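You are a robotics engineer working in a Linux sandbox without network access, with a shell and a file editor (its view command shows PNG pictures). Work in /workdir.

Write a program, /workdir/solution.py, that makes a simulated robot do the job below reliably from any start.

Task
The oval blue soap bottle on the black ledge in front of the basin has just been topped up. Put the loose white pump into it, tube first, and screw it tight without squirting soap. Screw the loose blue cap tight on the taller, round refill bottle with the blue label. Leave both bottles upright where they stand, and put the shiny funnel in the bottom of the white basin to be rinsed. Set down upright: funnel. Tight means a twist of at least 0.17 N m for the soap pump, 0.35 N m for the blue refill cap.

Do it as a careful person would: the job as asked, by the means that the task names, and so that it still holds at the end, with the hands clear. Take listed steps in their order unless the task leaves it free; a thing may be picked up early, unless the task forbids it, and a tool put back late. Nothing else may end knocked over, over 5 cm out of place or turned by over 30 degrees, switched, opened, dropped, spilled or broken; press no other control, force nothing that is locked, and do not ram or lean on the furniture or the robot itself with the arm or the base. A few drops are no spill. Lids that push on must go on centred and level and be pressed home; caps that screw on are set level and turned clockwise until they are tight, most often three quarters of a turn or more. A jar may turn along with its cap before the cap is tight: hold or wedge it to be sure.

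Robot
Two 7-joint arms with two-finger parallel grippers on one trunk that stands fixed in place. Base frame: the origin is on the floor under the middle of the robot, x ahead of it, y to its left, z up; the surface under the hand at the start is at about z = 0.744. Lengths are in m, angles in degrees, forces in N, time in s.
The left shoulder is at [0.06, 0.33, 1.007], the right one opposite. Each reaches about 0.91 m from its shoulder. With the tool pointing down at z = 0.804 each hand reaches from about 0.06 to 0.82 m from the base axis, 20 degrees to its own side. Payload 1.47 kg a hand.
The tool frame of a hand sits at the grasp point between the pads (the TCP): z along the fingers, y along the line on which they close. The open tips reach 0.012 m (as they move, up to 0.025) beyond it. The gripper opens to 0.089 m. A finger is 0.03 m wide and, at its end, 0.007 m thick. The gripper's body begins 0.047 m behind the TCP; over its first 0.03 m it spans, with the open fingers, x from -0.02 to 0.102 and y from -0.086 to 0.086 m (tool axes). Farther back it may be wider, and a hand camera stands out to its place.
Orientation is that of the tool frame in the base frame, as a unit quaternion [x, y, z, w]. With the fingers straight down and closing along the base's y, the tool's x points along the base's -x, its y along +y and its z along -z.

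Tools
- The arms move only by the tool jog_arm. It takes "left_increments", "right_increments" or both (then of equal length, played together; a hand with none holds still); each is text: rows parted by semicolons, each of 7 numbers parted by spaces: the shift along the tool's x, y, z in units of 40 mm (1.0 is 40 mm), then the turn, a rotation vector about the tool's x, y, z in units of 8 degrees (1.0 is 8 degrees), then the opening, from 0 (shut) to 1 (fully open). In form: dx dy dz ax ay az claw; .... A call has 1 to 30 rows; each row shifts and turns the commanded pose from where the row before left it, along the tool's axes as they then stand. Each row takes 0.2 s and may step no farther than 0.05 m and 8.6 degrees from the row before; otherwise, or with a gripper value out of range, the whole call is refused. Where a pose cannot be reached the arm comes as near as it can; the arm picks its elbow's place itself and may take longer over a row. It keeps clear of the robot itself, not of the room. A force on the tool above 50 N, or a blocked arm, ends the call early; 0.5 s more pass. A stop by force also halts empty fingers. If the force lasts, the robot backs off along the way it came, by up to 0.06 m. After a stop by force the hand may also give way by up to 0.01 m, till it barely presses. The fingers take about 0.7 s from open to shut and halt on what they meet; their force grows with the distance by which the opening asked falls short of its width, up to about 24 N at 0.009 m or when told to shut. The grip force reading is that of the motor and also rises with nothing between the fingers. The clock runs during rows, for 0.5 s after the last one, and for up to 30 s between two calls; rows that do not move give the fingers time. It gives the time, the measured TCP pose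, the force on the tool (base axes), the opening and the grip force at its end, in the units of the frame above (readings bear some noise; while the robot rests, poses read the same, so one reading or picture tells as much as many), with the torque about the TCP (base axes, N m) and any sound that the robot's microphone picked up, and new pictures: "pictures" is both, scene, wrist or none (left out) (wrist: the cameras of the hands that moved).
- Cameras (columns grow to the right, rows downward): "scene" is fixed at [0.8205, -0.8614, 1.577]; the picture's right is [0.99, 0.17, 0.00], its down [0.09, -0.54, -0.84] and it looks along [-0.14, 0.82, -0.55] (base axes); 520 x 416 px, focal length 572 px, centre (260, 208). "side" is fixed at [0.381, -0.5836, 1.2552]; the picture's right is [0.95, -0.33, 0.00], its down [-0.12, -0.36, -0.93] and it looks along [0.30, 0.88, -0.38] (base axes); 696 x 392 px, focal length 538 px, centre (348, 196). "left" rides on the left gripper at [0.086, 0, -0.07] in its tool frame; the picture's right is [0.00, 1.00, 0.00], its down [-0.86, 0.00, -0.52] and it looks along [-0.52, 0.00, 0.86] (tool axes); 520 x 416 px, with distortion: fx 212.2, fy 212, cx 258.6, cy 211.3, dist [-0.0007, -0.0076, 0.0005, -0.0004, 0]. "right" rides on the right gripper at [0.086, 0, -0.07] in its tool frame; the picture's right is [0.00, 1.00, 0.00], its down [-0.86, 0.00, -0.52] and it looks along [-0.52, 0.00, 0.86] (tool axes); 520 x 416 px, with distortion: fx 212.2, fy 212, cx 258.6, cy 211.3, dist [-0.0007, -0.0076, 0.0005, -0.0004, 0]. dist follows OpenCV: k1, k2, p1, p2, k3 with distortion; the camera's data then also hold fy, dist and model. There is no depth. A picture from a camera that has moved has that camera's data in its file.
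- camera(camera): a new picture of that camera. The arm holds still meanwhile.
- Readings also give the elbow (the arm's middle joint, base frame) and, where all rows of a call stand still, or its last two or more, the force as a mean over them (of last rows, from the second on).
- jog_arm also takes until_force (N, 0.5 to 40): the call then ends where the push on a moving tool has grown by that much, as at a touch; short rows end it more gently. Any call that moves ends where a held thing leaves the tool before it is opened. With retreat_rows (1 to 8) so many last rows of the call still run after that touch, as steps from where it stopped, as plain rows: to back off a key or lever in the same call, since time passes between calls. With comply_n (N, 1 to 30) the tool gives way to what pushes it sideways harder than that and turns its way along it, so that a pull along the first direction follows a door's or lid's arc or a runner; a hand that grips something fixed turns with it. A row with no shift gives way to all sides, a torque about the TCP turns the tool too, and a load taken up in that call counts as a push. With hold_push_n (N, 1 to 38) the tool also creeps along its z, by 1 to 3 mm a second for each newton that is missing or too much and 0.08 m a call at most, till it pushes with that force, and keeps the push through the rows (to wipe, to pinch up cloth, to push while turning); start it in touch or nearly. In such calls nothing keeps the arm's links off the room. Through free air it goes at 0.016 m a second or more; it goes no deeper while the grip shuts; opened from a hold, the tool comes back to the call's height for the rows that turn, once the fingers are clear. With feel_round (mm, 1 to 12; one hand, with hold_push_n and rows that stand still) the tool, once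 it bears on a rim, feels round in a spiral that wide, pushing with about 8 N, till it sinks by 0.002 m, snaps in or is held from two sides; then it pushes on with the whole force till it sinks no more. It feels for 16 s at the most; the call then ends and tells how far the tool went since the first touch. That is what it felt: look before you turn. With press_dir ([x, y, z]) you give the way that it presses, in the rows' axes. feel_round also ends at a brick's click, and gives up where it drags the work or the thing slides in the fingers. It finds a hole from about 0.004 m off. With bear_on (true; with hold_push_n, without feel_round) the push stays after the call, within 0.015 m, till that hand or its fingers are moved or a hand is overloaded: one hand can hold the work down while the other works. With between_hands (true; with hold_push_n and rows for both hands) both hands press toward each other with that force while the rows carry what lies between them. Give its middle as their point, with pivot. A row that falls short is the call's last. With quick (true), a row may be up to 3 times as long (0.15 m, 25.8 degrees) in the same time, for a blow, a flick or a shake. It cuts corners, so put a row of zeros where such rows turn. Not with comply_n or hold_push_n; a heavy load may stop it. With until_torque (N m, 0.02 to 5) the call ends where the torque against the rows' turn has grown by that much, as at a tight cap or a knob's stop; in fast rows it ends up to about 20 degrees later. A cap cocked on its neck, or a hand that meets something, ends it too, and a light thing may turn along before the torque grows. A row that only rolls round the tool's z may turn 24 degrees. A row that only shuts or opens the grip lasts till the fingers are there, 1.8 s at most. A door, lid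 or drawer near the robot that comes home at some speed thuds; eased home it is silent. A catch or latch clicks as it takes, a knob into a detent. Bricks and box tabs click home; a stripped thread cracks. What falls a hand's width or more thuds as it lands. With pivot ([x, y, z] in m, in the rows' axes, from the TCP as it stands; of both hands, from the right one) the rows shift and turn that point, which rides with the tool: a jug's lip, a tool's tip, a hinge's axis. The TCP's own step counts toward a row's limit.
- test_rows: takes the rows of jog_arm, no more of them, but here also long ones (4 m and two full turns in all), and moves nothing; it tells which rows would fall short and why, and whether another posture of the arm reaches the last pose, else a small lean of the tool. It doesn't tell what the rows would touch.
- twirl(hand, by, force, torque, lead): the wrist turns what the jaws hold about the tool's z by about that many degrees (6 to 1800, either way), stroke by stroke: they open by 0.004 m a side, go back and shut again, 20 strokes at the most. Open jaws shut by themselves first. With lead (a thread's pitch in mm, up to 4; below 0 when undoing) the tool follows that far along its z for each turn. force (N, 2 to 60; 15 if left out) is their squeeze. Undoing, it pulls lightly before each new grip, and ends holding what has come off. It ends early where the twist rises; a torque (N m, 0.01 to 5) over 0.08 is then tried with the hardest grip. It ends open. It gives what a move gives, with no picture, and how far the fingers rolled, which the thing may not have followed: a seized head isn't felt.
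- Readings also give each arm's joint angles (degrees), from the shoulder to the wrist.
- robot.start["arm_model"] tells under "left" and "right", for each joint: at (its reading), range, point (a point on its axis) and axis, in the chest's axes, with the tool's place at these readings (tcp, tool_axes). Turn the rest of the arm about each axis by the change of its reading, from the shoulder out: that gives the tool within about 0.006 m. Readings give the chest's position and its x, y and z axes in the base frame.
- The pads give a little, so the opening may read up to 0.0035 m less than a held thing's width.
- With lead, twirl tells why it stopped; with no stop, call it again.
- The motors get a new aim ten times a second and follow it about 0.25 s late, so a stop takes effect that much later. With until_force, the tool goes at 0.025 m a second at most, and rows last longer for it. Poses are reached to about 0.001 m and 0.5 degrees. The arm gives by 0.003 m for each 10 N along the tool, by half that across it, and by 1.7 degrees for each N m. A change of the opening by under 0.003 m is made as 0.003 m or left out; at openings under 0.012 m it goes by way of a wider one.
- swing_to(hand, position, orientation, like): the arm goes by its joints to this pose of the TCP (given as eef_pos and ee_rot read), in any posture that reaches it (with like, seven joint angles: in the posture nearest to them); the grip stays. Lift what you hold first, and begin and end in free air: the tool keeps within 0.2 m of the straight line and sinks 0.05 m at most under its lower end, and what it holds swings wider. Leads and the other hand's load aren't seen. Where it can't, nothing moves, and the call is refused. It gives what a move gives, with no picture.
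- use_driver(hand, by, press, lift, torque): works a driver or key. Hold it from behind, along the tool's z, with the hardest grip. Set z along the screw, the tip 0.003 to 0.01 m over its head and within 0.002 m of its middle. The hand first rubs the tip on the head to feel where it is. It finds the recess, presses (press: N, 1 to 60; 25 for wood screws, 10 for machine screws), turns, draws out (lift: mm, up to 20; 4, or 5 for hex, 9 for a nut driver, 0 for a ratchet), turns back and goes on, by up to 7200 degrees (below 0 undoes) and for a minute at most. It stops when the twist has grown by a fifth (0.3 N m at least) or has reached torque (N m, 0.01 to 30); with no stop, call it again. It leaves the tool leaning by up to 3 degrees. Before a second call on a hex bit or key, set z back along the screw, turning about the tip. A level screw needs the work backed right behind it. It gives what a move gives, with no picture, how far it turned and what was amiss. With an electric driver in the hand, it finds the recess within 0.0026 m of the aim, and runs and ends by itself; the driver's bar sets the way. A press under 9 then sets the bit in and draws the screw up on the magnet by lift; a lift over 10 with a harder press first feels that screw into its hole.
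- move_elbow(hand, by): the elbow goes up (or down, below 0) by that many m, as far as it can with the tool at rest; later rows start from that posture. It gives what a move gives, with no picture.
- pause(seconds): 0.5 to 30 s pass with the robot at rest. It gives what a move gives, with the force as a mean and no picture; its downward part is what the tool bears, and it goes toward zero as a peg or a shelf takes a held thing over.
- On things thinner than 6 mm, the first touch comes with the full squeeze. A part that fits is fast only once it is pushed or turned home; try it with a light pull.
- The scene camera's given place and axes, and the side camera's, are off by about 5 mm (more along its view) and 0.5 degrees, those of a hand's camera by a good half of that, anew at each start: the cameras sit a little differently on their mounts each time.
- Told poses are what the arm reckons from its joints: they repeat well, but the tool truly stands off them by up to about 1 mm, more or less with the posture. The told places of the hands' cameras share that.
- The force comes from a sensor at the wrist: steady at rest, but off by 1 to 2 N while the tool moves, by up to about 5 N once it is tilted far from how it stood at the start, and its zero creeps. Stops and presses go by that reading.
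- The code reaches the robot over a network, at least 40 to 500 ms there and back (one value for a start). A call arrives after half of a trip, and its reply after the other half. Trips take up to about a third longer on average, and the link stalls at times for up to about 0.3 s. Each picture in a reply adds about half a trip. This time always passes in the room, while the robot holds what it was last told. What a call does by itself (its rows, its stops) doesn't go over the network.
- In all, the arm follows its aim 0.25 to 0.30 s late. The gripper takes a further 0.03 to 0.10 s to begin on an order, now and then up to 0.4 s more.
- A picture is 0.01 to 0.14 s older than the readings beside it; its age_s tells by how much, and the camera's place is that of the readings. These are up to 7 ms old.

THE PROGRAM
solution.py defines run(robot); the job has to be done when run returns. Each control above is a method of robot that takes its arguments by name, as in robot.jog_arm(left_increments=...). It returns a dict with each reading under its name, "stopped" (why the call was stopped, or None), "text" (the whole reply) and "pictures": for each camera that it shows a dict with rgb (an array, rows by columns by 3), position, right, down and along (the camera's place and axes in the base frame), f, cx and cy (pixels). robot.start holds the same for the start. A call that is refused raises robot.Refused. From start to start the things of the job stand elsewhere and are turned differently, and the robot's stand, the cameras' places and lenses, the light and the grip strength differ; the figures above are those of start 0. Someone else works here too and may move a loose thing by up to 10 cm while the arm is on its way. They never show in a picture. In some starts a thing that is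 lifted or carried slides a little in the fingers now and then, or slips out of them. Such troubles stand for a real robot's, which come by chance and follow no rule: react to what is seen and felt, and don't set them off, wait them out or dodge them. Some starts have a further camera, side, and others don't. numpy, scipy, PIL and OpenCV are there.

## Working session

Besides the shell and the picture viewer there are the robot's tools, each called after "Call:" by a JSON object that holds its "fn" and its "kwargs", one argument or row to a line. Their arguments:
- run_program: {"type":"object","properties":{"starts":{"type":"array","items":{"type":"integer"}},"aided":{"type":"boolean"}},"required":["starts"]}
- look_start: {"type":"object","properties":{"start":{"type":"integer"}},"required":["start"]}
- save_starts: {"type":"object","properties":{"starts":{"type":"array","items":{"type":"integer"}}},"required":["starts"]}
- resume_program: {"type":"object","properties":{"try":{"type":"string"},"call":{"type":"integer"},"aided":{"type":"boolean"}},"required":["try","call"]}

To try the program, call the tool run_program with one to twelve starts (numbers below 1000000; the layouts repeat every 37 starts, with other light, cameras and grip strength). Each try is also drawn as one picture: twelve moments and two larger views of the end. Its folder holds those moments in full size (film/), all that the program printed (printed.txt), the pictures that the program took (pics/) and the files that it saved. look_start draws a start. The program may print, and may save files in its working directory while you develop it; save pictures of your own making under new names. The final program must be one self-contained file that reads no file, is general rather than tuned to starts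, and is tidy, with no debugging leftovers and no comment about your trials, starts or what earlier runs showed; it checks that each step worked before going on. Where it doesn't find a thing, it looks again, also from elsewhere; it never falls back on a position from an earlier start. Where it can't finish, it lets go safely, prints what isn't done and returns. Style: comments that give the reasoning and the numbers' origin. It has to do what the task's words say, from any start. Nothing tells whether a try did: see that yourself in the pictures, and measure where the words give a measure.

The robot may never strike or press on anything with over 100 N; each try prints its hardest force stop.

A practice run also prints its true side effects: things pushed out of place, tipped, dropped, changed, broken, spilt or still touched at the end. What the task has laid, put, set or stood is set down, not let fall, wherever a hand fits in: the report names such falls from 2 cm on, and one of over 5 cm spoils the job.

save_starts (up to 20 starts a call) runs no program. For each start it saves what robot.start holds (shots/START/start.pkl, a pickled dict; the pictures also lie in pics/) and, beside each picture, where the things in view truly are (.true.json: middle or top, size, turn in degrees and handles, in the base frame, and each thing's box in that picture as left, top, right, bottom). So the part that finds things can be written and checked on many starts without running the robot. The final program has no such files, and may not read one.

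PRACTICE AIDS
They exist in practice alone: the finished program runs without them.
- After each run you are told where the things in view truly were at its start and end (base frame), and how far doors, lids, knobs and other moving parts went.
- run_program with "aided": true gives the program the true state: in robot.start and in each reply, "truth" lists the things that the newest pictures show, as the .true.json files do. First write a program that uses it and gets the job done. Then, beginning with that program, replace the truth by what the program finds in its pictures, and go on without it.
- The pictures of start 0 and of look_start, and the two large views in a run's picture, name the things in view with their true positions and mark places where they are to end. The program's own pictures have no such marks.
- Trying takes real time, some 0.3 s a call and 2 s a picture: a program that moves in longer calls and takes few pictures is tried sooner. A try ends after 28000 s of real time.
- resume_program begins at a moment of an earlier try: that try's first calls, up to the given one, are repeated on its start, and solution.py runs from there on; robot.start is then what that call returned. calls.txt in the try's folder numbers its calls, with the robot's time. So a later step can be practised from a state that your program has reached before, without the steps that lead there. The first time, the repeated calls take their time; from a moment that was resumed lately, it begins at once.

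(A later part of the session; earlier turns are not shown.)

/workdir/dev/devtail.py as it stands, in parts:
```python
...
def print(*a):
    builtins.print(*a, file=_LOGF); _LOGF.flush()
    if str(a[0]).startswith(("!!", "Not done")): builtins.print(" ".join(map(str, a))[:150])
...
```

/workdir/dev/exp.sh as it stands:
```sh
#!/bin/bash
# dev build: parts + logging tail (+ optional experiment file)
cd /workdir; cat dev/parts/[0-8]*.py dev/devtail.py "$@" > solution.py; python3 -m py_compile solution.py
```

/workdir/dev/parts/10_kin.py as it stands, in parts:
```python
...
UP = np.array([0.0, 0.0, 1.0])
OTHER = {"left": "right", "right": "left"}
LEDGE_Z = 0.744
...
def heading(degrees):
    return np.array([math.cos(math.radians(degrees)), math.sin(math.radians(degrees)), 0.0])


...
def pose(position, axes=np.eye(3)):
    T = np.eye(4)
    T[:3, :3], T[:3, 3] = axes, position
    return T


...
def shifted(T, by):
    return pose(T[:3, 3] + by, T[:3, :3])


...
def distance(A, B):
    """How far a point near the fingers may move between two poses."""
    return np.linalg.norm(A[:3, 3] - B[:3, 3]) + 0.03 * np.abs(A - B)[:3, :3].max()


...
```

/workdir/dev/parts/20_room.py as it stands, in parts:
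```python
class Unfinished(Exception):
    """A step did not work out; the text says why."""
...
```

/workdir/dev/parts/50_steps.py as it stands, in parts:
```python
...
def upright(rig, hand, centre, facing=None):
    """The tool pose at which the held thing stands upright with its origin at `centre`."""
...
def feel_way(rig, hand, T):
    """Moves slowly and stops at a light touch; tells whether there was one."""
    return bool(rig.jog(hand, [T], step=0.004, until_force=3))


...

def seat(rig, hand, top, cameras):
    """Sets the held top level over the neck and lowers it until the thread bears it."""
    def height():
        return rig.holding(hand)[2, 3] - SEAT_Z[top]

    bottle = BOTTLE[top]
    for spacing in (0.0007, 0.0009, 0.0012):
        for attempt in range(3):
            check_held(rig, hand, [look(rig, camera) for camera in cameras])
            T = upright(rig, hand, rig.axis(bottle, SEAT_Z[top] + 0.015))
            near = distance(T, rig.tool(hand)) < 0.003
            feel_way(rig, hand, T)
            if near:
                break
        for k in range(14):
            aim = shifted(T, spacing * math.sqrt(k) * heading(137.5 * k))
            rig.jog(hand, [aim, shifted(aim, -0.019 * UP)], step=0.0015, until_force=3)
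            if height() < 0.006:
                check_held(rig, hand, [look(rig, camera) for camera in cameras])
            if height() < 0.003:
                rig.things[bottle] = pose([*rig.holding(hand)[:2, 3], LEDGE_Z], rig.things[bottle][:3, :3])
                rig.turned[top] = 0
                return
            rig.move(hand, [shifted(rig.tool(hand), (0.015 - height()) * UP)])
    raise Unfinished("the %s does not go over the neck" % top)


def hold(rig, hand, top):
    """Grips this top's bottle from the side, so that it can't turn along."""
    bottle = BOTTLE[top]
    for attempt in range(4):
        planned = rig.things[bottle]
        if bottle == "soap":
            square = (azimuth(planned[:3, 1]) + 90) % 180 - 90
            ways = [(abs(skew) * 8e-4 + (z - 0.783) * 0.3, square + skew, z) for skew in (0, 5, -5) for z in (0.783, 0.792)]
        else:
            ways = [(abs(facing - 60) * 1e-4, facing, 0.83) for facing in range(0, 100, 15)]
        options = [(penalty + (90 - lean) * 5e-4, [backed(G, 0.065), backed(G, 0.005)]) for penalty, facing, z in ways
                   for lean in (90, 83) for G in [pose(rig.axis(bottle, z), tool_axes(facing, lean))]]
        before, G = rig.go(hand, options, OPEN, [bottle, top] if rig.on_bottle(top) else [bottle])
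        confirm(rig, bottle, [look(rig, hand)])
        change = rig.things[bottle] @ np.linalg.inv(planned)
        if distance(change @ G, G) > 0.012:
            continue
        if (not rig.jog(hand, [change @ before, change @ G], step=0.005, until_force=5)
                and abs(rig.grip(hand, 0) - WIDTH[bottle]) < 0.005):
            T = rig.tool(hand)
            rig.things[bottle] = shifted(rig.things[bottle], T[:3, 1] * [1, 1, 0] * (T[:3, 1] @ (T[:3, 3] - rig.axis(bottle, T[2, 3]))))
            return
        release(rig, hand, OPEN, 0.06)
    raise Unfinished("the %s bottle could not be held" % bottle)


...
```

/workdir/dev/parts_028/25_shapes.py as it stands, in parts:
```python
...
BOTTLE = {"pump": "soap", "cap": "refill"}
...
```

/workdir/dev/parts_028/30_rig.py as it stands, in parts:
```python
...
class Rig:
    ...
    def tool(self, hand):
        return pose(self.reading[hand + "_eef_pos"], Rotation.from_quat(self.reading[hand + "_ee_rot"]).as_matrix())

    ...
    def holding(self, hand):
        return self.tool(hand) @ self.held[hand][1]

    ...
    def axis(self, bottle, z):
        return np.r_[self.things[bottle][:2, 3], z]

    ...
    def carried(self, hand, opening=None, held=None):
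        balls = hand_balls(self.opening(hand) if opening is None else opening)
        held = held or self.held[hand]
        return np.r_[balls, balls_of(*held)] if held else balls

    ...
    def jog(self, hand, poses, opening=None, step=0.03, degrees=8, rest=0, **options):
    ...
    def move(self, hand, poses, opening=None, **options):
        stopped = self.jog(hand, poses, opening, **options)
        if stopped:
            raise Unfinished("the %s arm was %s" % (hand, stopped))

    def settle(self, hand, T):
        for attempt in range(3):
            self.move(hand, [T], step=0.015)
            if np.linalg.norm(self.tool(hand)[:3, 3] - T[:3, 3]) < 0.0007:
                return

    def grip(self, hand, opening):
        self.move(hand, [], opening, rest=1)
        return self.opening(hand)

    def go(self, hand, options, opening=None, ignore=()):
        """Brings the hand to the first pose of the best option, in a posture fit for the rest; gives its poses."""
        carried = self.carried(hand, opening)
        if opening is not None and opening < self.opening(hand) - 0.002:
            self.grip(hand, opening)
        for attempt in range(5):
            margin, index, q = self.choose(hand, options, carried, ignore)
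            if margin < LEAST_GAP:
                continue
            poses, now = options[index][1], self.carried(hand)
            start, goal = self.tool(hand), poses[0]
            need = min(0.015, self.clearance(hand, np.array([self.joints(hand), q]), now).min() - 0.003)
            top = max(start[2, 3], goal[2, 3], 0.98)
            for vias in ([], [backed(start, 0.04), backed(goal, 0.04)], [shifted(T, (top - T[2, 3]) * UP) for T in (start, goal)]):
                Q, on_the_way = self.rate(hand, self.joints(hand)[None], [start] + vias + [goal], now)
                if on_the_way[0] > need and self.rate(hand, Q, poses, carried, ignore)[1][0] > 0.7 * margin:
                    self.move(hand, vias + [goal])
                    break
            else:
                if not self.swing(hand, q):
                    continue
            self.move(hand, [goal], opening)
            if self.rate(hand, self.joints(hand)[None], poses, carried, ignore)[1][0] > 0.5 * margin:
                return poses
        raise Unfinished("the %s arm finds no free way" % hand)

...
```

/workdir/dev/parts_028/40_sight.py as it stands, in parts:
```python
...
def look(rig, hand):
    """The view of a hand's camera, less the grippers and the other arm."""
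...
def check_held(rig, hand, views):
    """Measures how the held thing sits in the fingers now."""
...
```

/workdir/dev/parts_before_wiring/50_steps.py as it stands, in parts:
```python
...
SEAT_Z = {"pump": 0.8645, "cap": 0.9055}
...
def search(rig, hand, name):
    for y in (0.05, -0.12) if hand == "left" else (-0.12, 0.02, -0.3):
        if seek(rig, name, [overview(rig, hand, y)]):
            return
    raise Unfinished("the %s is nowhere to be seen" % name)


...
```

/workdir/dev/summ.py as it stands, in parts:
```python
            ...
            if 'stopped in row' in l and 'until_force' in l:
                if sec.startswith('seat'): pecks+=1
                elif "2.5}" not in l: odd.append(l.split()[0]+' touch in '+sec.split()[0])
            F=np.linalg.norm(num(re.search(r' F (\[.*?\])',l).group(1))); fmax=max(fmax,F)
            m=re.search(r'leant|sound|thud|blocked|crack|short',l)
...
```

```bash
cd /workdir; grep -n -B8 -A8 feel_round dev/parts_aided_backup/*.py | cut -c1-200 | head -60; grep -h feel_round runs/025*/log.txt runs/024*/log.txt | sed 's/ q \[[^]]*\]//' | cut -c1-420 | head -14
```

```text
dev/parts_aided_backup/50_steps.py-191-
dev/parts_aided_backup/50_steps.py-192-def seat(rig, hand, top, bottle):
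dev/parts_aided_backup/50_steps.py-193-    """Lowers the held top over the neck."""
dev/parts_aided_backup/50_steps.py-194-    for attempt in range(4):
dev/parts_aided_backup/50_steps.py-195-        rig.settle(hand, upright(rig, hand, axis_of(rig, bottle, SEAT_Z[top] + 0.014)))
dev/parts_aided_backup/50_steps.py-196-        rig.picture("right")
dev/parts_aided_backup/50_steps.py-197-        rig.jog(hand, [shifted(rig.tool(hand), -0.018 * UP)], step=0.0015, until_force=3)
dev/parts_aided_backup/50_steps.py-198-        if rig.holding(hand)[2, 3] > SEAT_Z[top] + 0.003:
dev/parts_aided_backup/50_steps.py:199:            rig.jog(hand, [], rest=2, hold_push_n=8, feel_round=4, press_dir=list(-rig.tool(hand)[2, :3]))
dev/parts_aided_backup/50_steps.py-200-        rig.picture("right")
dev/parts_aided_backup/50_steps.py-201-        if rig.holding(hand)[2, 3] < SEAT_Z[top] + 0.003:
dev/parts_aided_backup/50_steps.py-202-            return
dev/parts_aided_backup/50_steps.py-203-        rig.move(hand, [shifted(rig.tool(hand), 0.004 * UP)])
dev/parts_aided_backup/50_steps.py-204-    raise Unfinished("the %s does not go over the neck" % top)
dev/parts_aided_backup/50_steps.py-205-
dev/parts_aided_backup/50_steps.py-206-
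dev/parts_aided_backup/50_steps.py-207-def free_turn(rig, hand, centre, sense, opening, ignore):
#150 228.9 jog_arm left {'hold_push_n': 8, 'feel_round': 4, 'press_dir': [np.float64(-0.34154575362739126), np.float64(0.0015899523014309414), np.float64(0.9398638040858777)]} [0.5113, -0.0149, 0.9356]  F [-5.2, -5.0, 9.6] M [-0.18, 0.12, -0.01] w 0.0332 23.7  ['the left tool went since the first touch: [0.002, 0.0021, 0.0002]']
#155 234.4 jog_arm left {'hold_push_n': 8, 'feel_round': 4, 'press_dir': [np.float64(-0.5699004629328682), np.float64(0.0008040570880532699), np.float64(0.821713341647257)]} [0.6801, -0.0681, 0.9327]  F [-1.1, 0.0, -0.5] M [-0.06, -0.1, 0.03] w 0.032 24.9 stopped in row 2 (left hand): it sank and bears again, or is held from two sides; the commanded pose is now the measured one ['the left tool went since the first to
#154 266.4 jog_arm left {'hold_push_n': 8, 'feel_round': 4, 'press_dir': [np.float64(-0.33815355280488807), np.float64(0.0030340400101534354), np.float64(0.9410860584062696)]} [0.6531, -0.0325, 0.9358]  F [-2.8, 1.7, 8.1] M [0.09, 0.15, -0.06] w 0.0333 28.1  ['the left tool went since the first touch: [0.0005, 0.0001, 0.0005]']
#170 265.3 jog_arm left {'hold_push_n': 8, 'feel_round': 4, 'press_dir': [np.float64(-0.341609598455035), np.float64(0.004983951595894084), np.float64(0.9398287303918089)]} [0.569, 0.0326, 0.9284]  F [0.9, 1.3, -0.5] M [-0.01, -0.09, -0.01] w 0.0319 27.9 stopped in row 2 (left hand): it sank and bears again, or is held from two sides; the commanded pose is now the measured one ['the left tool went since the first tou
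#151 219.4 jog_arm left {'hold_push_n': 8, 'feel_round': 4, 'press_dir': [np.float64(-0.3425204291956232), np.float64(0.0025282098414168286), np.float64(0.9395069790792635)]} [0.6341, 0.0388, 0.9347]  F [0.1, -0.7, 0.2] M [-0.03, 0.0, 0.0] w 0.0324 27.6 stopped in row 2 (left hand): it sank and bears again, or is held from two sides; the commanded pose is now the measured one ['the left tool went since the first touc
#151 217.7 jog_arm left {'hold_push_n': 8, 'feel_round': 4, 'press_dir': [np.float64(-0.34452801673447536), np.float64(-0.0013671826129602327), np.float64(0.9387750404099545)]} [0.5375, -0.0026, 0.9367]  F [-1.1, 1.1, 0.2] M [-0.05, -0.12, 0.02] w 0.0331 27.7 stopped in row 2 (left hand): it sank and bears again, or is held from two sides; the commanded pose is now the measured one ['the left tool went since the firsgrep: runs/024*/log.txt: No such file or directory
```

```bash
cd /workdir; grep -n -B22 -A12 '^!! #114' runs/028_start51/log.txt | sed 's/ F \[.*//' | cut -c1-175
```

```text
131-#96 185.7 jog_arm left {'until_force': 3} [0.5184, 0.2541, 0.88] q [-46, 10, 57, 125, -11, 50, 21] 
132-#97 186.9 jog_arm left  [0.5179, 0.2544, 0.8805] q [-46, 10, 57, 125, -11, 50, 20] 
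133-== stroke left pump cpu 17
134-#98 192.1 jog_arm left {'until_torque': 0.12} [0.5192, 0.2553, 0.8799] q [-62, 19, 74, 125, -24, 52, -71] 
135-stroke 100.38709901133996 390.35662964459726 0.0
136-#99 193.4 jog_arm left  [0.5192, 0.2558, 0.8804] q [-62, 18, 74, 125, -23, 52, -70] 
137-#100 194.6 jog_arm left  [0.5195, 0.2559, 0.9399] q [-76, 13, 89, 121, -16, 60, -76] 
138-== regrip left pump cpu 17
139-#101 198.1 swing_to left  [0.5364, 0.0839, 1.0054] q [-41, 7, 70, 111, -6, 54, 31] dq 1
140-#102 200.3 swing_to left  [0.5414, 0.2652, 0.9597] q [-47, 2, 56, 118, -3, 58, 55] dq 6
141-#103 202.0 swing_to left  [0.5174, 0.2528, 0.94] q [-44, 1, 54, 121, -1, 58, 93] dq 13
142-#104 203.8 jog_arm left  [0.5169, 0.2553, 0.94] q [-44, 1, 54, 121, 0, 58, 92] 
143-#105 205.4 swing_to left  [0.5174, 0.254, 0.94] q [-44, 1, 54, 121, -1, 58, 92] dq 13
144-#106 206.4 jog_arm left  [0.5174, 0.2541, 0.9399] q [-44, 1, 54, 121, -1, 58, 92] 
145-#107 207.9 swing_to left  [0.5174, 0.2541, 0.9399] q [-44, 1, 54, 121, -1, 58, 92] dq 9
146-#108 209.0 jog_arm left  [0.5174, 0.2541, 0.9399] q [-44, 1, 54, 121, -1, 58, 92] 
147-#109 210.5 swing_to left  [0.5174, 0.2541, 0.9399] q [-44, 1, 54, 121, -1, 58, 92] dq 9
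148-#110 211.5 jog_arm left  [0.5174, 0.2541, 0.9399] q [-44, 1, 54, 121, -1, 58, 92] 
149-#111 213.4 swing_to left  [0.5174, 0.2541, 0.9399] q [-44, 1, 54, 121, -1, 58, 92] dq 29
150-#112 214.9 swing_to left  [0.5174, 0.2541, 0.9399] q [-44, 1, 54, 121, -1, 58, 92] dq 29
151-#113 216.5 swing_to left  [0.5174, 0.2541, 0.9399] q [-44, 1, 54, 121, -1, 58, 92] dq 29
152-#114 218.1 swing_to left  [0.5174, 0.2541, 0.9399] q [-44, 1, 54, 121, -1, 58, 92] dq 29
153:!! #114 close_soap the left arm finds no free way
154-#115 snap scene 
155-== let_go cpu 19
156-#116 219.7 jog_arm right  [0.512, 0.2548, 0.784] q [52, 75, 31, 66, -122, 90, 131] 
157-#117 220.9 jog_arm right  [0.4531, 0.2606, 0.792] q [56, 72, 32, 71, -119, 96, 133] 
158-== close_soap cpu 19
159-#118 222.9 jog_arm left  [0.5178, 0.2544, 0.969] q [-44, -2, 53, 118, 2, 63, 91] 
160-#119 225.5 swing_to left  [0.5514, 0.1538, 1.0149] q [-39, 0, 55, 112, 12, 57, 99] dq 2
161-#120 228.2 swing_to left  [0.4829, 0.2446, 1.1243] q [-37, -19, 40, 106, 13, 82, 50] dq 2
162-#121 230.2 swing_to left  [0.3497, 0.2726, 1.2273] q [-42, -38, 30, 100, 15, 108, 0] dq 0
163-== hold right pump cpu 19
164-#122 231.2 jog_arm right  [0.4535, 0.261, 0.7912] q [56, 72, 32, 71, -119, 96, 133] 
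165-#123 232.2 jog_arm right  [0.4528, 0.2603, 0.7915] q [56, 72, 32, 70, -118, 96, 132] 
```

```bash
cd /workdir; python3 - <<'E'
import sys,re; sys.path.insert(0,'dev'); from rep import rep
s=open('dev/parts/50_steps.py').read()
a=s.index('def seat('); b=s.index('def hold(')
s=s[:a]+'''def seat(rig, hand, top, cameras):
    """Sets the held top level over the neck and lowers it until the thread bears it."""
    def height():
        return rig.holding(hand)[2, 3] - SEAT_Z[top]

    def lower(T):
        rig.jog(hand, [T, shifted(T, (rig.tool(hand)[2, 3] - height() - 0.004 - T[2, 3]) * UP)], step=0.0015, until_force=3)

    bottle = BOTTLE[top]
    for attempt in range(12):
        for _ in range(3):
            check_held(rig, hand, [look(rig, camera) for camera in cameras])
            T = upright(rig, hand, rig.axis(bottle, SEAT_Z[top] + 0.015))
            near = distance(T, rig.tool(hand)) < 0.003
            feel_way(rig, hand, T)
            if near:
                break
        lower(shifted(T, min(0.0015, 0.0005 * attempt) * heading(137.5 * attempt)))
        T = rig.tool(hand)
        if height() > 0.006 and rig.claw[OTHER[hand]] == 0:
            rig.jog(hand, [], rest=2, hold_push_n=8, feel_round=4, press_dir=[float(v) for v in -T[2, :3]])
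        elif height() > 0.006:
            radii = (0.0033, 0.0012) if attempt % 2 == 0 else (0.002, 0.002)
            rig.move(hand, [shifted(T, np.interp(k, [0, 27], radii) * heading(45 * k + 100 * attempt) + (0.0006 - 0.000063 * k) * UP)
                            for k in range(28)])
            lower(shifted(T, -0.0011 * UP))
        if height() < 0.006:
            check_held(rig, hand, [look(rig, camera) for camera in cameras])
        if height() < 0.003:
            rig.things[bottle] = pose([*rig.holding(hand)[:2, 3], LEDGE_Z], rig.things[bottle][:3, :3])
            rig.turned[top] = 0
            return
        rig.move(hand, [shifted(rig.tool(hand), (0.015 - height()) * UP)])
    raise Unfinished("the %s does not go over the neck" % top)


'''+s[b:]
open('dev/parts/50_steps.py','w').write(s)
rep('30_rig.py','''            poses, now = options[index][1], self.carried(hand)
''','''            (penalty, poses), now = options[index], self.carried(hand)
            options[index] = (penalty + 0.005, poses)
''')
rep('30_rig.py','''[1][0] > 0.5 * margin:''','''[1][0] > min(0.5 * margin, 0.01 - 0.002 * attempt):''')
s=open('dev/parts/30_rig.py').read()
a=s.index('    def settle('); b=s.index('    def grip(')
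open('dev/parts/30_rig.py','w').write(s[:a]+s[b:])
s=open('dev/summ.py').read()
s=s.replace("""                if sec.startswith('seat'): pecks+=1""","""                if sec.startswith('seat'): pecks+=1""").replace("""            F=np.linalg""","""            if 'feel_round' in l: pecks+=100
            F=np.linalg""")
open('dev/summ.py','w').write(s)
E
dev/exp.sh
```

```text
(no output)
```

Call:
{"fn": "run_program", "kwargs": {
  "starts": [37,43,45,49,52,53,54,55],
  "aided": true
}}

```text
start 37: the program ran to its end; ended at 433 s after 228 calls; force stops 0; side effects: none; picture: runs/034_start37/film.png
truly, at the start (base frame, m): blue soap bottle middle [0.666, 0.157, 0.805], turned -96.0 degrees; soap refill bottle middle [0.656, -0.031, 0.83], turned 98.0 degrees; funnel middle [0.718, 0.34, 0.783], turned -15.0 degrees; basin top [0.916, 0.17, 0.78], turned -90.0 degrees; blue refill cap middle [0.65, 0.24, 0.753], turned -90.0 degrees; soap pump head middle [0.654, 0.039, 0.755], slid to -0.0 (shut 0.0, open 0.011); soap pump middle [0.688, 0.115, 0.758], turned -19.0 degrees
truly, at the end (base frame, m): blue soap bottle middle [0.669, 0.157, 0.805], turned -96.0 degrees; soap refill bottle middle [0.656, -0.031, 0.83], turned 99.0 degrees; funnel middle [0.888, 0.236, 0.82], turned -75.0 degrees; basin top [0.916, 0.17, 0.78], turned -90.0 degrees
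truly, parts that move: soap pump head slides from 0 (shut) to 11 (open) mm: -0 at the start, -0 to -0 on the way, -0 at the end; spare pump head slides from 0 (shut) to 11 (open) mm: -0 at the start, -0 to -0 on the way, -0 at the end; tap knob turns from 0 (shut) to 90 (open) degrees: 0 at the start, 0 to 0 on the way, 0 at the end

start 43: the program ran to its end; ended at 415 s after 241 calls; force stops 0; side effects: none; picture: runs/034_start43/film.png
truly, at the start (base frame, m): blue soap bottle middle [0.666, 0.157, 0.805], turned -96.0 degrees; soap refill bottle middle [0.681, -0.016, 0.83], turned -98.0 degrees; funnel middle [0.666, 0.4, 0.783], turned -157.0 degrees; basin top [0.916, 0.17, 0.78], turned -90.0 degrees
truly, at the end (base frame, m): blue soap bottle middle [0.666, 0.156, 0.805], turned -97.0 degrees; soap refill bottle middle [0.681, -0.016, 0.83], turned -100.0 degrees; funnel middle [0.889, 0.249, 0.821], turned 99.0 degrees; basin top [0.916, 0.17, 0.78], turned -90.0 degrees
truly, parts that move: spare pump head slides from 0 (shut) to 11 (open) mm: -0 at the start, -0 to -0 on the way, -0 at the end; tap knob turns from 0 (shut) to 90 (open) degrees: 0 at the start, 0 to 0 on the way, 0 at the end; soap pump head slides from 0 (shut) to 11 (open) mm: -0 at the start, -0 to -0 on the way, -0 at the end

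start 45: the program ran to its end; ended at 396 s after 208 calls; force stops 0; side effects: none; picture: runs/034_start45/film.png
truly, at the start (base frame, m): blue soap bottle middle [0.516, 0.207, 0.805], turned -96.0 degrees; soap refill bottle middle [0.536, 0.019, 0.83], turned -118.0 degrees; funnel middle [0.55, 0.382, 0.783], turned 91.0 degrees; basin top [0.766, 0.22, 0.78], turned -90.0 degrees; soap pump head middle [0.504, 0.089, 0.755], slid to -0.0 (shut 0.0, open 0.011); soap pump middle [0.538, 0.165, 0.758], turned -19.0 degrees; blue refill cap middle [0.5, 0.29, 0.753], turned -90.0 degrees
truly, at the end (base frame, m): blue soap bottle middle [0.515, 0.208, 0.805], turned -101.0 degrees; soap refill bottle middle [0.536, 0.019, 0.83], turned -120.0 degrees; funnel middle [0.739, 0.153, 0.82], turned 61.0 degrees; basin top [0.766, 0.22, 0.78], turned -90.0 degrees; spare pump head middle [0.521, -0.401, 0.895], slid to -0.0 (shut 0.0, open 0.011); soap pump head middle [0.512, 0.216, 0.895], slid to -0.0 (shut 0.0, open 0.011); spare pump middle [0.53, -0.4, 0.813], turned -82.0 degrees; soap pump middle [0.515, 0.208, 0.813], turned -166.0 degrees; clear spare bottle middle [0.53, -0.4, 0.805], turned -82.0 degrees; blue refill cap middle [0.536, 0.019, 0.91], turned -175.0 degrees
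truly, parts that move: soap pump head slides from 0 (shut) to 11 (open) mm: -0 at the start, -0 to -0 on the way, -0 at the end; spare pump head slides from 0 (shut) to 11 (open) mm: -0 at the start, -0 to -0 on the way, -0 at the end; tap knob turns from 0 (shut) to 90 (open) degrees: 0 at the start, 0 to 0 on the way, 0 at the end

start 49: the program ran to its end; ended at 465 s after 246 calls; force stops 0; side effects: none; picture: runs/034_start49/film.png
truly, at the start (base frame, m): blue soap bottle middle [0.666, 0.157, 0.805], turned -96.0 degrees; soap refill bottle middle [0.675, -0.077, 0.83], turned 61.0 degrees; funnel middle [0.681, 0.398, 0.783], turned -36.0 degrees; basin top [0.916, 0.17, 0.78], turned -90.0 degrees; soap pump head middle [0.654, 0.039, 0.755], slid to -0.0 (shut 0.0, open 0.011); blue refill cap middle [0.65, 0.24, 0.753], turned -90.0 degrees
truly, at the end (base frame, m): blue soap bottle middle [0.667, 0.156, 0.805], turned -96.0 degrees; soap refill bottle middle [0.675, -0.076, 0.83], turned 62.0 degrees; funnel middle [0.89, 0.238, 0.82], turned -131.0 degrees; basin top [0.916, 0.17, 0.78], turned -90.0 degrees
truly, parts that move: soap pump head slides from 0 (shut) to 11 (open) mm: -0 at the start, -0 to -0 on the way, -0 at the end; spare pump head slides from 0 (shut) to 11 (open) mm: -0 at the start, -0 to -0 on the way, -0 at the end; tap knob turns from 0 (shut) to 90 (open) degrees: 0 at the start, 0 to 0 on the way, 0 at the end

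start 52: the program ran to its end; ended at 425 s after 214 calls; force stops 0; side effects: none; picture: runs/034_start52/film.png
truly, at the start (base frame, m): blue soap bottle middle [0.566, 0.207, 0.805], turned -96.0 degrees; soap refill bottle middle [0.595, 0.01, 0.83], turned -146.0 degrees; funnel middle [0.619, 0.44, 0.783], turned -136.0 degrees; basin top [0.816, 0.22, 0.78], turned -90.0 degrees; soap pump head middle [0.554, 0.089, 0.755], slid to -0.0 (shut 0.0, open 0.011)
truly, at the end (base frame, m): blue soap bottle middle [0.566, 0.206, 0.805], turned -96.0 degrees; soap refill bottle middle [0.595, 0.01, 0.83], turned -146.0 degrees; funnel middle [0.782, 0.15, 0.821], turned 164.0 degrees; basin top [0.816, 0.22, 0.78], turned -90.0 degrees; spare pump head middle [0.571, -0.401, 0.895], slid to -0.0 (shut 0.0, open 0.011); soap pump head middle [0.563, 0.214, 0.895], slid to -0.0 (shut 0.0, open 0.011); spare pump middle [0.58, -0.4, 0.813], turned -82.0 degrees; soap pump middle [0.566, 0.206, 0.813], turned -158.0 degrees
truly, parts that move: soap pump head slides from 0 (shut) to 11 (open) mm: -0 at the start, -0 to -0 on the way, -0 at the end; spare pump head slides from 0 (shut) to 11 (open) mm: -0 at the start, -0 to -0 on the way, -0 at the end; tap knob turns from 0 (shut) to 90 (open) degrees: 0 at the start, 0 to 0 on the way, 0 at the end

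start 53: the program ran to its end; ended at 389 s after 221 calls; force stops 0; side effects: none; picture: runs/034_start53/film.png
truly, at the start (base frame, m): blue soap bottle middle [0.516, 0.207, 0.805], turned -96.0 degrees; soap refill bottle middle [0.522, -0.037, 0.83], turned -40.0 degrees; funnel middle [0.591, 0.458, 0.783], turned -33.0 degrees; basin top [0.766, 0.22, 0.78], turned -90.0 degrees; soap pump head middle [0.504, 0.089, 0.755], slid to -0.0 (shut 0.0, open 0.011); blue refill cap middle [0.5, 0.29, 0.753], turned -90.0 degrees; soap pump middle [0.538, 0.165, 0.758], turned -19.0 degrees; spare pump head middle [0.521, -0.401, 0.895], slid to -0.0 (shut 0.0, open 0.011); spare pump middle [0.53, -0.4, 0.813], turned -82.0 degrees
truly, at the end (base frame, m): blue soap bottle middle [0.519, 0.205, 0.805], turned -102.0 degrees; soap refill bottle middle [0.521, -0.039, 0.83], turned -45.0 degrees; funnel middle [0.779, 0.289, 0.82], turned -48.0 degrees; basin top [0.766, 0.22, 0.78], turned -90.0 degrees; spare pump head middle [0.521, -0.401, 0.895], slid to -0.0 (shut 0.0, open 0.011); soap pump head middle [0.515, 0.213, 0.895], slid to -0.0 (shut 0.0, open 0.011); spare pump middle [0.53, -0.4, 0.813], turned -82.0 degrees; blue refill cap middle [0.521, -0.039, 0.91], turned 167.0 degrees; soap pump middle [0.519, 0.205, 0.813], turned -152.0 degrees; clear spare bottle middle [0.53, -0.4, 0.805], turned -82.0 degrees
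truly, parts that move: soap pump head slides from 0 (shut) to 11 (open) mm: -0 at the start, -0 to -0 on the way, -0 at the end; spare pump head slides from 0 (shut) to 11 (open) mm: -0 at the start, -0 to -0 on the way, -0 at the end; tap knob turns from 0 (shut) to 90 (open) degrees: 0 at the start, 0 to 0 on the way, 0 at the end

start 54: the program ran to its end; ended at 414 s after 207 calls; force stops 0; side effects: none; picture: runs/034_start54/film.png
truly, at the start (base frame, m): blue soap bottle middle [0.516, 0.207, 0.805], turned -96.0 degrees; soap refill bottle middle [0.519, -0.032, 0.83], turned -3.0 degrees; funnel middle [0.548, 0.378, 0.783], turned 158.0 degrees; basin top [0.766, 0.22, 0.78], turned -90.0 degrees; blue refill cap middle [0.5, 0.29, 0.753], turned -90.0 degrees; soap pump head middle [0.504, 0.09, 0.755], slid to -0.0 (shut 0.0, open 0.011); spare pump head middle [0.522, -0.401, 0.895], slid to -0.0 (shut 0.0, open 0.011); soap pump middle [0.538, 0.165, 0.758], turned -19.0 degrees; spare pump middle [0.53, -0.4, 0.813], turned -82.0 degrees
truly, at the end (base frame, m): blue soap bottle middle [0.518, 0.207, 0.805], turned -96.0 degrees; soap refill bottle middle [0.52, -0.032, 0.83], turned -3.0 degrees; funnel middle [0.731, 0.152, 0.82], turned 128.0 degrees; basin top [0.766, 0.22, 0.78], turned -90.0 degrees; spare pump head middle [0.522, -0.401, 0.895], slid to -0.0 (shut 0.0, open 0.011); soap pump head middle [0.515, 0.215, 0.895], slid to -0.0 (shut 0.0, open 0.011); spare pump middle [0.53, -0.4, 0.813], turned -82.0 degrees; blue refill cap middle [0.52, -0.032, 0.91], turned -125.0 degrees; soap pump middle [0.518, 0.207, 0.813], turned -157.0 degrees; clear spare bottle middle [0.53, -0.4, 0.805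], turned -82.0 degrees
truly, parts that move: soap pump head slides from 0 (shut) to 11 (open) mm: -0 at the start, -0 to -0 on the way, -0 at the end; spare pump head slides from 0 (shut) to 11 (open) mm: -0 at the start, -0 to -0 on the way, -0 at the end; tap knob turns from 0 (shut) to 90 (open) degrees: 0 at the start, 0 to 0 on the way, 0 at the end

start 55: the program ran to its end; ended at 407 s after 214 calls; force stops 0; side effects: none; picture: runs/034_start55/film.png
truly, at the start (base frame, m): blue soap bottle middle [0.516, 0.207, 0.805], turned -96.0 degrees; soap refill bottle middle [0.512, -0.014, 0.83], turned 72.0 degrees; funnel middle [0.499, 0.448, 0.783], turned 45.0 degrees; basin top [0.766, 0.22, 0.78], turned -90.0 degrees; soap pump head middle [0.504, 0.089, 0.755], slid to -0.0 (shut 0.0, open 0.011); soap pump middle [0.538, 0.165, 0.758], turned -19.0 degrees; blue refill cap middle [0.5, 0.29, 0.753], turned -90.0 degrees
truly, at the end (base frame, m): blue soap bottle middle [0.52, 0.208, 0.805], turned -95.0 degrees; soap refill bottle middle [0.512, -0.014, 0.83], turned 73.0 degrees; funnel middle [0.749, 0.29, 0.82], turned -14.0 degrees; basin top [0.766, 0.22, 0.78], turned -90.0 degrees; spare pump head middle [0.521, -0.401, 0.895], slid to -0.0 (shut 0.0, open 0.011); soap pump head middle [0.52, 0.217, 0.895], slid to -0.0 (shut 0.0, open 0.011); spare pump middle [0.53, -0.4, 0.813], turned -82.0 degrees; soap pump middle [0.52, 0.208, 0.813], turned -178.0 degrees; blue refill cap middle [0.512, -0.014, 0.91], turned -52.0 degrees; clear spare bottle middle [0.53, -0.4, 0.805], turned -82.0 degrees
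truly, parts that move: soap pump head slides from 0 (shut) to 11 (open) mm: -0 at the start, -0 to -0 on the way, -0 at the end; tap knob turns from 0 (shut) to 90 (open) degrees: 0 at the start, 0 to 0 on the way, 0 at the end; spare pump head slides from 0 (shut) to 11 (open) mm: -0 at the start, -0 to -0 on the way, -0 at the end
```

```bash
cd /workdir; python3 dev/summ.py runs/034* | grep -v "check_top pump weak" | cut -c1-200; grep -h feel_round runs/034*/log.txt | sed 's/ q \[[^]]*\]//; s/{.*}//' | cut -c1-300
```

```text
034_start37 pump:1 259 449 533/0.27 cap:101 110 240 369 454/0.57 Fmax 4 cpu 40.
034_start43 pump:1 260 450 531/0.25 cap:1 80 200/0.18 299 399 452/0.52 Fmax 4 cpu 42.
034_start45 pump:2 269 449 532/0.24 cap:1 120/0.13 309 460/0.53 Fmax 4 cpu 35.
034_start49 pump:2 280 439 533/0.24 cap:1 109 190 270 349 429 444/0.49 Fmax 6 cpu 53.
       #73 refused swing_to left it found no way there; nothing moved
034_start52 pump:1 279 459 533/0.26 cap:1 120 320 449/0.48 Fmax 6 cpu 36.
       confirm pump err [ 1.1 -2.8  0.5] 0.72/264
       confirm soap err [ 4.1 -0.6  0. ] 0.43/216
       check_top pump err [ 3.5 -0.4 -0.6] 0.50/313
       check_top pump err [ 2.7 -1.3 -0.4] 0.51/321
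       check_top pump err [ 2.8 -1.1  0.3] 0.51/319
034_start53 pump:2 280 460 532/0.25 cap:101 129 409 459/0.48 Fmax 6 cpu 36.
       check_held pump err [ 5.3  1.2 -2.8] 0.40/234
       check_held pump err [-3.  0.  1.] 0.42/199
       check_held funnel weak 0.35/36
       confirm funnel weak 0.39/98
034_start54 pump:2 279 459 533/0.27 cap:101 209 438/0.29 450/0.49 Fmax 9 cpu 34.
       check_top pump err [ 2.8 -0.8 -1.1] 0.46/302
034_start55 pump:2 259 439 532/0.25 cap:1 220 400 445/0.51 Fmax 5 cpu 31.
       #43 refused swing_to right it found no way there; nothing moved
       #44 refused swing_to right it found no way there; nothing moved
       #45 refused swing_to right it found no way there; nothing moved
       #46 refused swing_to right it found no way there; nothing moved
       #47 refused swing_to right it found no way there; nothing moved
       #48 refused swing_to right it found no way there; nothing moved
       check_held funnel weak 0.40/52
#148 275.5 jog_arm left  [0.6528, -0.0317, 0.935]  F [-0.7, 0.2, 0.0] M [-0.13, 0.04, 0.0] w 0.0329 27.6 stopped in row 2 (left hand): it sank and bears again, or is held from two sides; the commanded pose is now the measured one ['the left tool went since the first touch: [0.0016, 0.0014, -0.011]']
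#147 254.9 jog_arm left  [0.52, -0.0356, 0.9325]  F [0.3, -0.8, 1.5] M [0.21, -0.07, 0.06] w 0.032 28.1 stopped in row 2 (left hand): it sank and bears again, or is held from two sides; the commanded pose is now the measured one ['the left tool went since the first touch: [-0.0003, 0.0001, -0.0109]'
#145 284.3 jog_arm left  [0.5176, -0.0321, 0.934]  F [-1.1, -0.8, 0.9] M [0.05, 0.01, 0.02] w 0.0324 26.2 stopped in row 2 (left hand): it sank and bears again, or is held from two sides; the commanded pose is now the measured one ['the left tool went since the first touch: [0.0011, 0.0023, -0.0108]
```

```bash
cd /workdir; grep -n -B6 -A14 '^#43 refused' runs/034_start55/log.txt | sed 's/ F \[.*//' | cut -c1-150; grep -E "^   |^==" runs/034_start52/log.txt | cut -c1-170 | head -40
```

```text
52-#39 snap right 
53-   confirm pump 0.75/263 [0.5231 0.1187 0.7585] az 161 tilt 90.0 d [0.1 0.3 0. ] ERR [ 0.3 -1.3  0.5] tilt 90 
54-#40 84.7 jog_arm right {'until_force': 5} [0.5145, 0.1138, 0.7774] q [-2, 74, 76, 95, -96, 77, -158] 
55-#41 85.9 jog_arm right  [0.5145, 0.1138, 0.7775] q [-2, 74, 76, 95, -96, 77, -158] 
56-#42 90.3 jog_arm right  [0.52, 0.1118, 0.9268] q [-3, 63, 87, 89, -84, 88, -165] 
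57-== thread_tube right cpu 15
58:#43 refused swing_to right it found no way there; nothing moved
59-#44 refused swing_to right it found no way there; nothing moved
60-#45 refused swing_to right it found no way there; nothing moved
61-#46 refused swing_to right it found no way there; nothing moved
62-#47 refused swing_to right it found no way there; nothing moved
63-#48 refused swing_to right it found no way there; nothing moved
64-#49 95.6 swing_to right  [0.5272, 0.1435, 0.9343] q [10, 55, 72, 94, -105, 91, -23] dq 3
65-#50 99.3 swing_to right  [0.4966, 0.2068, 0.9988] q [23, 50, 61, 99, -130, 98, 119] dq 3
66-#51 100.3 jog_arm right  [0.4955, 0.2064, 0.9979] q [23, 50, 61, 100, -130, 98, 119] 
67-#52 snap right 
68-   check_held pump 0.58/239 [0.5167 0.206  0.9893] az -93 tilt 0.2 d [ 1.2 -0.4 -1.1] ERR [ 0.7 -1.  -0.2] tilt 0 
69-   confirm soap 0.46/123 [0.517  0.2075 0.744 ] az 85 tilt 0.0 d [0.7 0.4 0. ] ERR [ 1.   0.5 -0. ] tilt 0 
70-#53 101.7 jog_arm right  [0.4955, 0.2019, 0.9921] q [23, 50, 61, 100, -129, 98, 120] 
71-#54 snap right 
72-   check_held pump 0.58/239 [0.5164 0.2015 0.9836] az -93 tilt 0.1 d [-0.3  0.1  0.1] ERR [ 0.4 -0.5  0.1] tilt 0 
== survey cpu 1
   find_basin basin 0.69/826 0.69/826    [0.8089 0.2189]
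   calibrate left 0.76/194 0.76/194    
   calibrate right 0.74/201 0.74/201    
   find_basin basin 0.71/1579 0.71/1579    [0.8173 0.2209]
== close_soap cpu 4
   find soap 0.49/252 0.23/276 0.49/253 0.49/253 0.49/252 0.23/277 0.21/278 0.17/204 [0.5668 0.2064 0.744 ] az 84 tilt 0.0  ERR [ 0.8 -0.6  0. ] tilt 0 
   find refill 0.60/265 0.60/265 0.28/241 0.28/241 0.23/233 0.28/241 0.28/241 0.26/179 [0.5958 0.0083 0.744 ] az -0 tilt 0.0  ERR [ 0.8 -1.7  0. ] tilt 0 
   find funnel 0.71/156 0.71/156 0.71/156 0.71/156 0.34/170 0.35/126 0.34/170 0.33/121 [0.6263 0.4447 0.744 ] az -0 tilt 0.0  ERR [2.6 0.2 0. ] tilt 0 
   find pump 0.70/196 0.70/196 0.25/233 0.30/232 0.30/171 0.30/162 0.22/236 0.18/224 [0.5742 0.1194 0.7585] az 160 tilt 90.0  ERR [ 1.3 -0.6  0.5] tilt 90 
   find cap 0.71/63 0.29/38 0.35/29 0.27/39 0.23/40 0.37/10 0.37/10 0.19/61 [0.5517 0.2905 0.744 ] az -0 tilt 0.0  ERR [1.7 0.5 0. ] tilt 0 
== take right pump cpu 14
   confirm pump 0.74/226 [0.5731 0.1189 0.7585] az 161 tilt 90.0 d [-1.  -0.5  0. ] ERR [ 0.3 -1.   0.5] tilt 90 
   confirm pump 0.72/264 [0.574  0.1172 0.7585] az 161 tilt 90.0 d [ 0.8 -1.8  0. ] ERR [ 1.1 -2.8  0.5] tilt 90 
== thread_tube right cpu 15
   check_held pump 0.60/234 [0.5691 0.2055 0.9882] az -73 tilt 0.2 d [ 1.  -0.2 -2.1] ERR [ 2.6 -0.5 -0.3] tilt 0 
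   confirm soap 0.46/78 [0.5671 0.2062 0.744 ] az 84 tilt 0.0 d [ 0.3 -0.3  0. ] ERR [ 1.1 -0.8  0. ] tilt 0 
   check_held pump 0.60/234 [0.5679 0.2011 0.9829] az -73 tilt 0.1 d [ 0.3 -0.1 -0.4] ERR [ 1.9 -0.9 -0.6] tilt 0 
   confirm soap 0.45/90 [0.5674 0.2063 0.744 ] az 84 tilt 0.0 d [0.3 0.2 0. ] ERR [ 1.4 -0.7  0. ] tilt 0 
   check_held pump 0.60/222 [0.5684 0.2005 0.9579] az -72 tilt 0.6 d [-1.2 -0.   0.7] ERR [ 0.4 -0.5 -0.6] tilt 0 
   confirm soap 0.49/97 [0.567  0.2067 0.744 ] az 84 tilt 0.0 d [-0.3  0.4  0. ] ERR [ 1.  -0.3  0. ] tilt 0 
   check_held pump 0.59/186 [0.5678 0.207  0.9213] az -72 tilt 0.7 d [ 0.4  0.2 -0.1] ERR [ 0.8 -0.  -0.2] tilt 0 
   confirm soap 0.51/92 [0.5674 0.2072 0.744 ] az 84 tilt 0.0 d [0.2 0.9 0. ] ERR [1.4 0.2 0. ] tilt 0 
== seat right pump cpu 16
   check_held pump 0.54/172 [0.5681 0.2063 0.8861] az -73 tilt 0.3 d [ 0.3 -0.1 -0.3] ERR [ 1.  -1.2 -0.4] tilt 1 
   check_held pump 0.52/164 [0.5674 0.2061 0.8795] az -73 tilt 0.4 d [ 0.3  0.1 -0. ] ERR [ 1.3 -0.4 -0. ] tilt 1 
   check_held pump 0.46/167 [0.568  0.2065 0.8636] az -73 tilt 1.1 d [ 0.7  0.3 -1.1] ERR [ 2.  -0.  -0.9] tilt 0 
== hold right pump cpu 16
   confirm soap 0.43/216 [0.5701 0.2054 0.744 ] az 84 tilt 0.0 d [ 2.1 -1.   0. ] ERR [ 4.1 -0.6  0. ] tilt 0 
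== regrip left pump cpu 16
   check_top pump 0.52/313 [0.5675 0.2049 0.8649] az -78 tilt 0.0 d [-0.5 -1.5  1.3] ERR [ 1.5 -0.1  0.4] tilt 0 
== stroke left pump cpu 17
== regrip left pump cpu 17
   check_top pump 0.50/313 [0.5695 0.2046 0.8619] az 163 tilt 0.0 d [ 2.  -0.3 -0.6] ERR [ 3.5 -0.4 -0.6] tilt 0 
   check_top pump 0.52/322 [0.5681 0.2048 0.8615] az 8 tilt 0.0 d [-1.3  0.3 -0.5] ERR [ 2.1 -1.2 -1. ] tilt 0 
   check_top pump 0.51/321 [0.5687 0.2047 0.8621] az 13 tilt 0.0 d [ 0.6 -0.1  0.6] ERR [ 2.7 -1.3 -0.4] tilt 0 
== stroke left pump cpu 19
== regrip left pump cpu 19
   check_top pump 0.51/319 [0.5688 0.2049 0.8608] az -177 tilt 0.0 d [ 0.9 -0.8 -0.2] ERR [ 2.8 -1.1  0.3] tilt 0 
== stroke left pump cpu 20
```

```bash
cd /workdir; grep -E "^   |snap" runs/034_start53/log.txt | grep -v "check_top" | cut -c1-150 | sed -n '1,42p;$p' ; grep -E "snap|funnel" runs/034_start53/log.txt | tail -8 | cut -c1-150
```

```text
   find_basin basin 0.67/826 0.67/826    [0.7658 0.2174]
#6 snap left 
   calibrate left 0.71/195 0.71/195    
#7 snap left 
#14 snap right 
   calibrate right 0.71/189 0.71/189    
#15 snap right 
   find_basin basin 0.69/1665 0.69/1665    [0.7662 0.2218]
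#23 snap left 
#32 snap right 
   find soap 0.44/254 0.45/254 0.44/254 0.44/254 0.21/279 0.15/288 0.15/288 0.15/288 [0.5159 0.2081 0.744 ] az 84 tilt 0.0  ERR [-0.1  1.1 -0. ] tilt 
   find refill 0.56/238 0.56/238 0.56/238 0.56/238 0.27/234 0.20/296 0.27/234 0.28/133 [ 0.5223 -0.0374  0.744 ] az -0 tilt 0.0  ERR [ 0.3 -0.4 -0. ] 
   find funnel 0.56/160 0.56/160 0.39/168 0.39/168 0.39/168 0.35/124 0.29/123 0.39/168 [0.5878 0.4647 0.744 ] az -0 tilt 0.0  ERR [ 2.2  3.2 -0. ] til
   find pump 0.71/193 0.71/193 0.25/247 0.27/237 0.27/237 0.31/228 0.30/174 0.27/237 [0.5232 0.1205 0.7585] az 160 tilt 90.0  ERR [0.4 0.5 0.5] tilt 9
   find cap 0.69/64 0.26/50 0.26/40 0.26/50 0.25/50 0.21/70 0.24/40 0.36/13 [0.5009 0.2917 0.744 ] az -0 tilt 0.0  ERR [ 0.9  1.7 -0. ] tilt 0 
#36 snap right 
   confirm pump 0.74/226 [0.5225 0.1188 0.7585] az 161 tilt 90.0 d [-0.8 -1.7  0. ] ERR [-0.4 -1.2  0.5] tilt 90 
#38 snap right 
   confirm pump 0.72/264 [0.5224 0.1193 0.7585] az 161 tilt 90.0 d [-0.1  0.5  0. ] ERR [-0.4 -0.7  0.5] tilt 90 
#46 snap right 
   check_held pump 0.40/234 [0.5108 0.2071 0.9815] az -67 tilt 5.8 d [-5.1 -1.2 -8.8] ERR [ 5.3  1.2 -2.8] tilt 13 
   confirm soap 0.49/114 [0.5154 0.208  0.744 ] az 84 tilt 0.0 d [-0.6 -0.1  0. ] ERR [-0.6  1.  -0. ] tilt 0 
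#48 snap right 
   check_held pump 0.53/239 [0.5112 0.2024 0.9846] az -63 tilt 4.2 d [-6.4 -0.4  2.3] ERR [-0.5  1.4  0.5] tilt 7 
   confirm soap 0.58/33 [0.5154 0.2074 0.744 ] az 84 tilt 0.0 d [ 0.  -0.7  0. ] ERR [-0.6  0.4 -0. ] tilt 0 
#50 snap right 
   check_held pump 0.55/231 [0.5189 0.2014 0.9823] az -62 tilt 2.1 d [ 0.6 -0.1 -0.7] ERR [-0.4  0.4 -0.1] tilt 3 
   confirm soap 0.34/1 [0.5154 0.2077 0.744 ] az 84 tilt 0.0 d [0. 0. 0.] ERR [-0.6  0.7 -0. ] tilt 0 
#52 snap right 
   check_held pump 0.55/235 [0.5188 0.202  0.9583] az -61 tilt 0.8 d [-0.1 -0.   0.2] ERR [-0.7  1.  -0.2] tilt 0 
   confirm soap 0.60/6 [0.5154 0.2077 0.744 ] az 84 tilt 0.0 d [0. 0. 0.] ERR [-0.6  0.7 -0. ] tilt 0 
#54 snap right 
   check_held pump 0.53/225 [0.5119 0.2078 0.9182] az -60 tilt 1.6 d [-2.9 -0.5 -2.3] ERR [-1.   0.8 -0.3] tilt 2 
   confirm soap 0.51/95 [0.5157 0.2073 0.744 ] az 84 tilt 0.0 d [ 0.3 -0.4  0. ] ERR [-0.3  0.3 -0. ] tilt 0 
#56 snap right 
   check_held pump 0.49/190 [0.5151 0.2079 0.8872] az -62 tilt 1.3 d [-0.5 -0.   0.6] ERR [-1.8  0.9 -0.3] tilt 1 
#58 snap right 
   check_held pump 0.47/195 [0.5151 0.2069 0.8801] az -61 tilt 0.7 d [-0.5 -0.2  0.6] ERR [-2.4 -0.1  0.6] tilt 1 
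#63 snap right 
   check_held pump 0.42/199 [0.514  0.208  0.8655] az -62 tilt 2.0 d [-1.7 -0.4  0.6] ERR [-3.  0.  1.] tilt 0 
#68 snap right 
   confirm soap 0.41/231 [0.5182 0.2059 0.744 ] az 84 tilt 0.0 d [ 4.2 -2.1  0. ] ERR [ 0.2 -0.1  0. ] tilt 0 
   confirm funnel 0.39/98 [0.776  0.2962 0.78  ] az 0 tilt 0.0 d [-0.5  2.6  0. ] ERR [ 1.4  2.3 -1. ] tilt 3 
#196 snap left 
   confirm funnel 0.52/61 [0.5872 0.4609 0.744 ] az -0 tilt 0.0 d [-0.6 -3.8  0. ] ERR [ 1.6 -0.6 -0. ] tilt 0 
#198 snap left 
   confirm funnel 0.68/43 [0.5864 0.462  0.744 ] az -0 tilt 0.0 d [-0.8  1.1  0. ] ERR [ 0.8  0.5 -0. ] tilt 0 
#208 snap left 
   check_held funnel 0.35/36 [0.7765 0.2936 0.7795] az -16 tilt 0.4 d [ 0.2 -0.4 -3.2] ERR [ 0.8 -0.2 -2.5] tilt 0 
#211 snap left 
   confirm funnel 0.39/98 [0.776  0.2962 0.78  ] az 0 tilt 0.0 d [-0.5  2.6  0. ] ERR [ 1.4  2.3 -1. ] tilt 3 
```

```bash
cd /workdir; cat > /tmp/s2.py <<'E'
import re,glob,numpy as np
D=[]
for f in glob.glob('runs/02[78]*/log.txt')+glob.glob('runs/034*/log.txt'):
    last={}
    for l in open(f):
        m=re.match(r'#(\d+) \S+ (\w+) (left|right).* q \[(.*?)\]',l)
        if m:
            q=np.array(m.group(4).split(','),float); h=m.group(3)
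            if m.group(2)=='swing_to' and h in last: D.append((abs(q-last[h])[6],abs(q-last[h])[:6].max(),float(re.search(r'dq (\d+)',l).group(1))))
            last[h]=q
        elif 'refused' in l: print(f[5:16],l.strip()[:60],last[l.split()[3]])
D=np.array(D); print(len(D),np.sort(D[:,0])[-30:]); print(np.histogram(D[:,2],[0,3,6,10,15,30,400]))
E
python3 /tmp/s2.py | cut -c1-200
```

```text
034_start55 #43 refused swing_to right it found no way there; nothing mo [  -3.   63.   87.   89.  -84.   88. -165.]
034_start55 #44 refused swing_to right it found no way there; nothing mo [  -3.   63.   87.   89.  -84.   88. -165.]
034_start55 #45 refused swing_to right it found no way there; nothing mo [  -3.   63.   87.   89.  -84.   88. -165.]
034_start55 #46 refused swing_to right it found no way there; nothing mo [  -3.   63.   87.   89.  -84.   88. -165.]
034_start55 #47 refused swing_to right it found no way there; nothing mo [  -3.   63.   87.   89.  -84.   88. -165.]
034_start55 #48 refused swing_to right it found no way there; nothing mo [  -3.   63.   87.   89.  -84.   88. -165.]
034_start49 #73 refused swing_to left it found no way there; nothing mov [  3.   0.  42.  79.  52. 114.  25.]
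1379 [141. 142. 142. 142. 142. 143. 143. 143. 146. 147. 148. 148. 151. 153.
 154. 154. 155. 176. 178. 178. 178. 179. 180. 184. 184. 188. 192. 217.
 252. 259.]
(array([1057,  255,   45,    5,   13,    4]), array([  0,   3,   6,  10,  15,  30, 400]))
```

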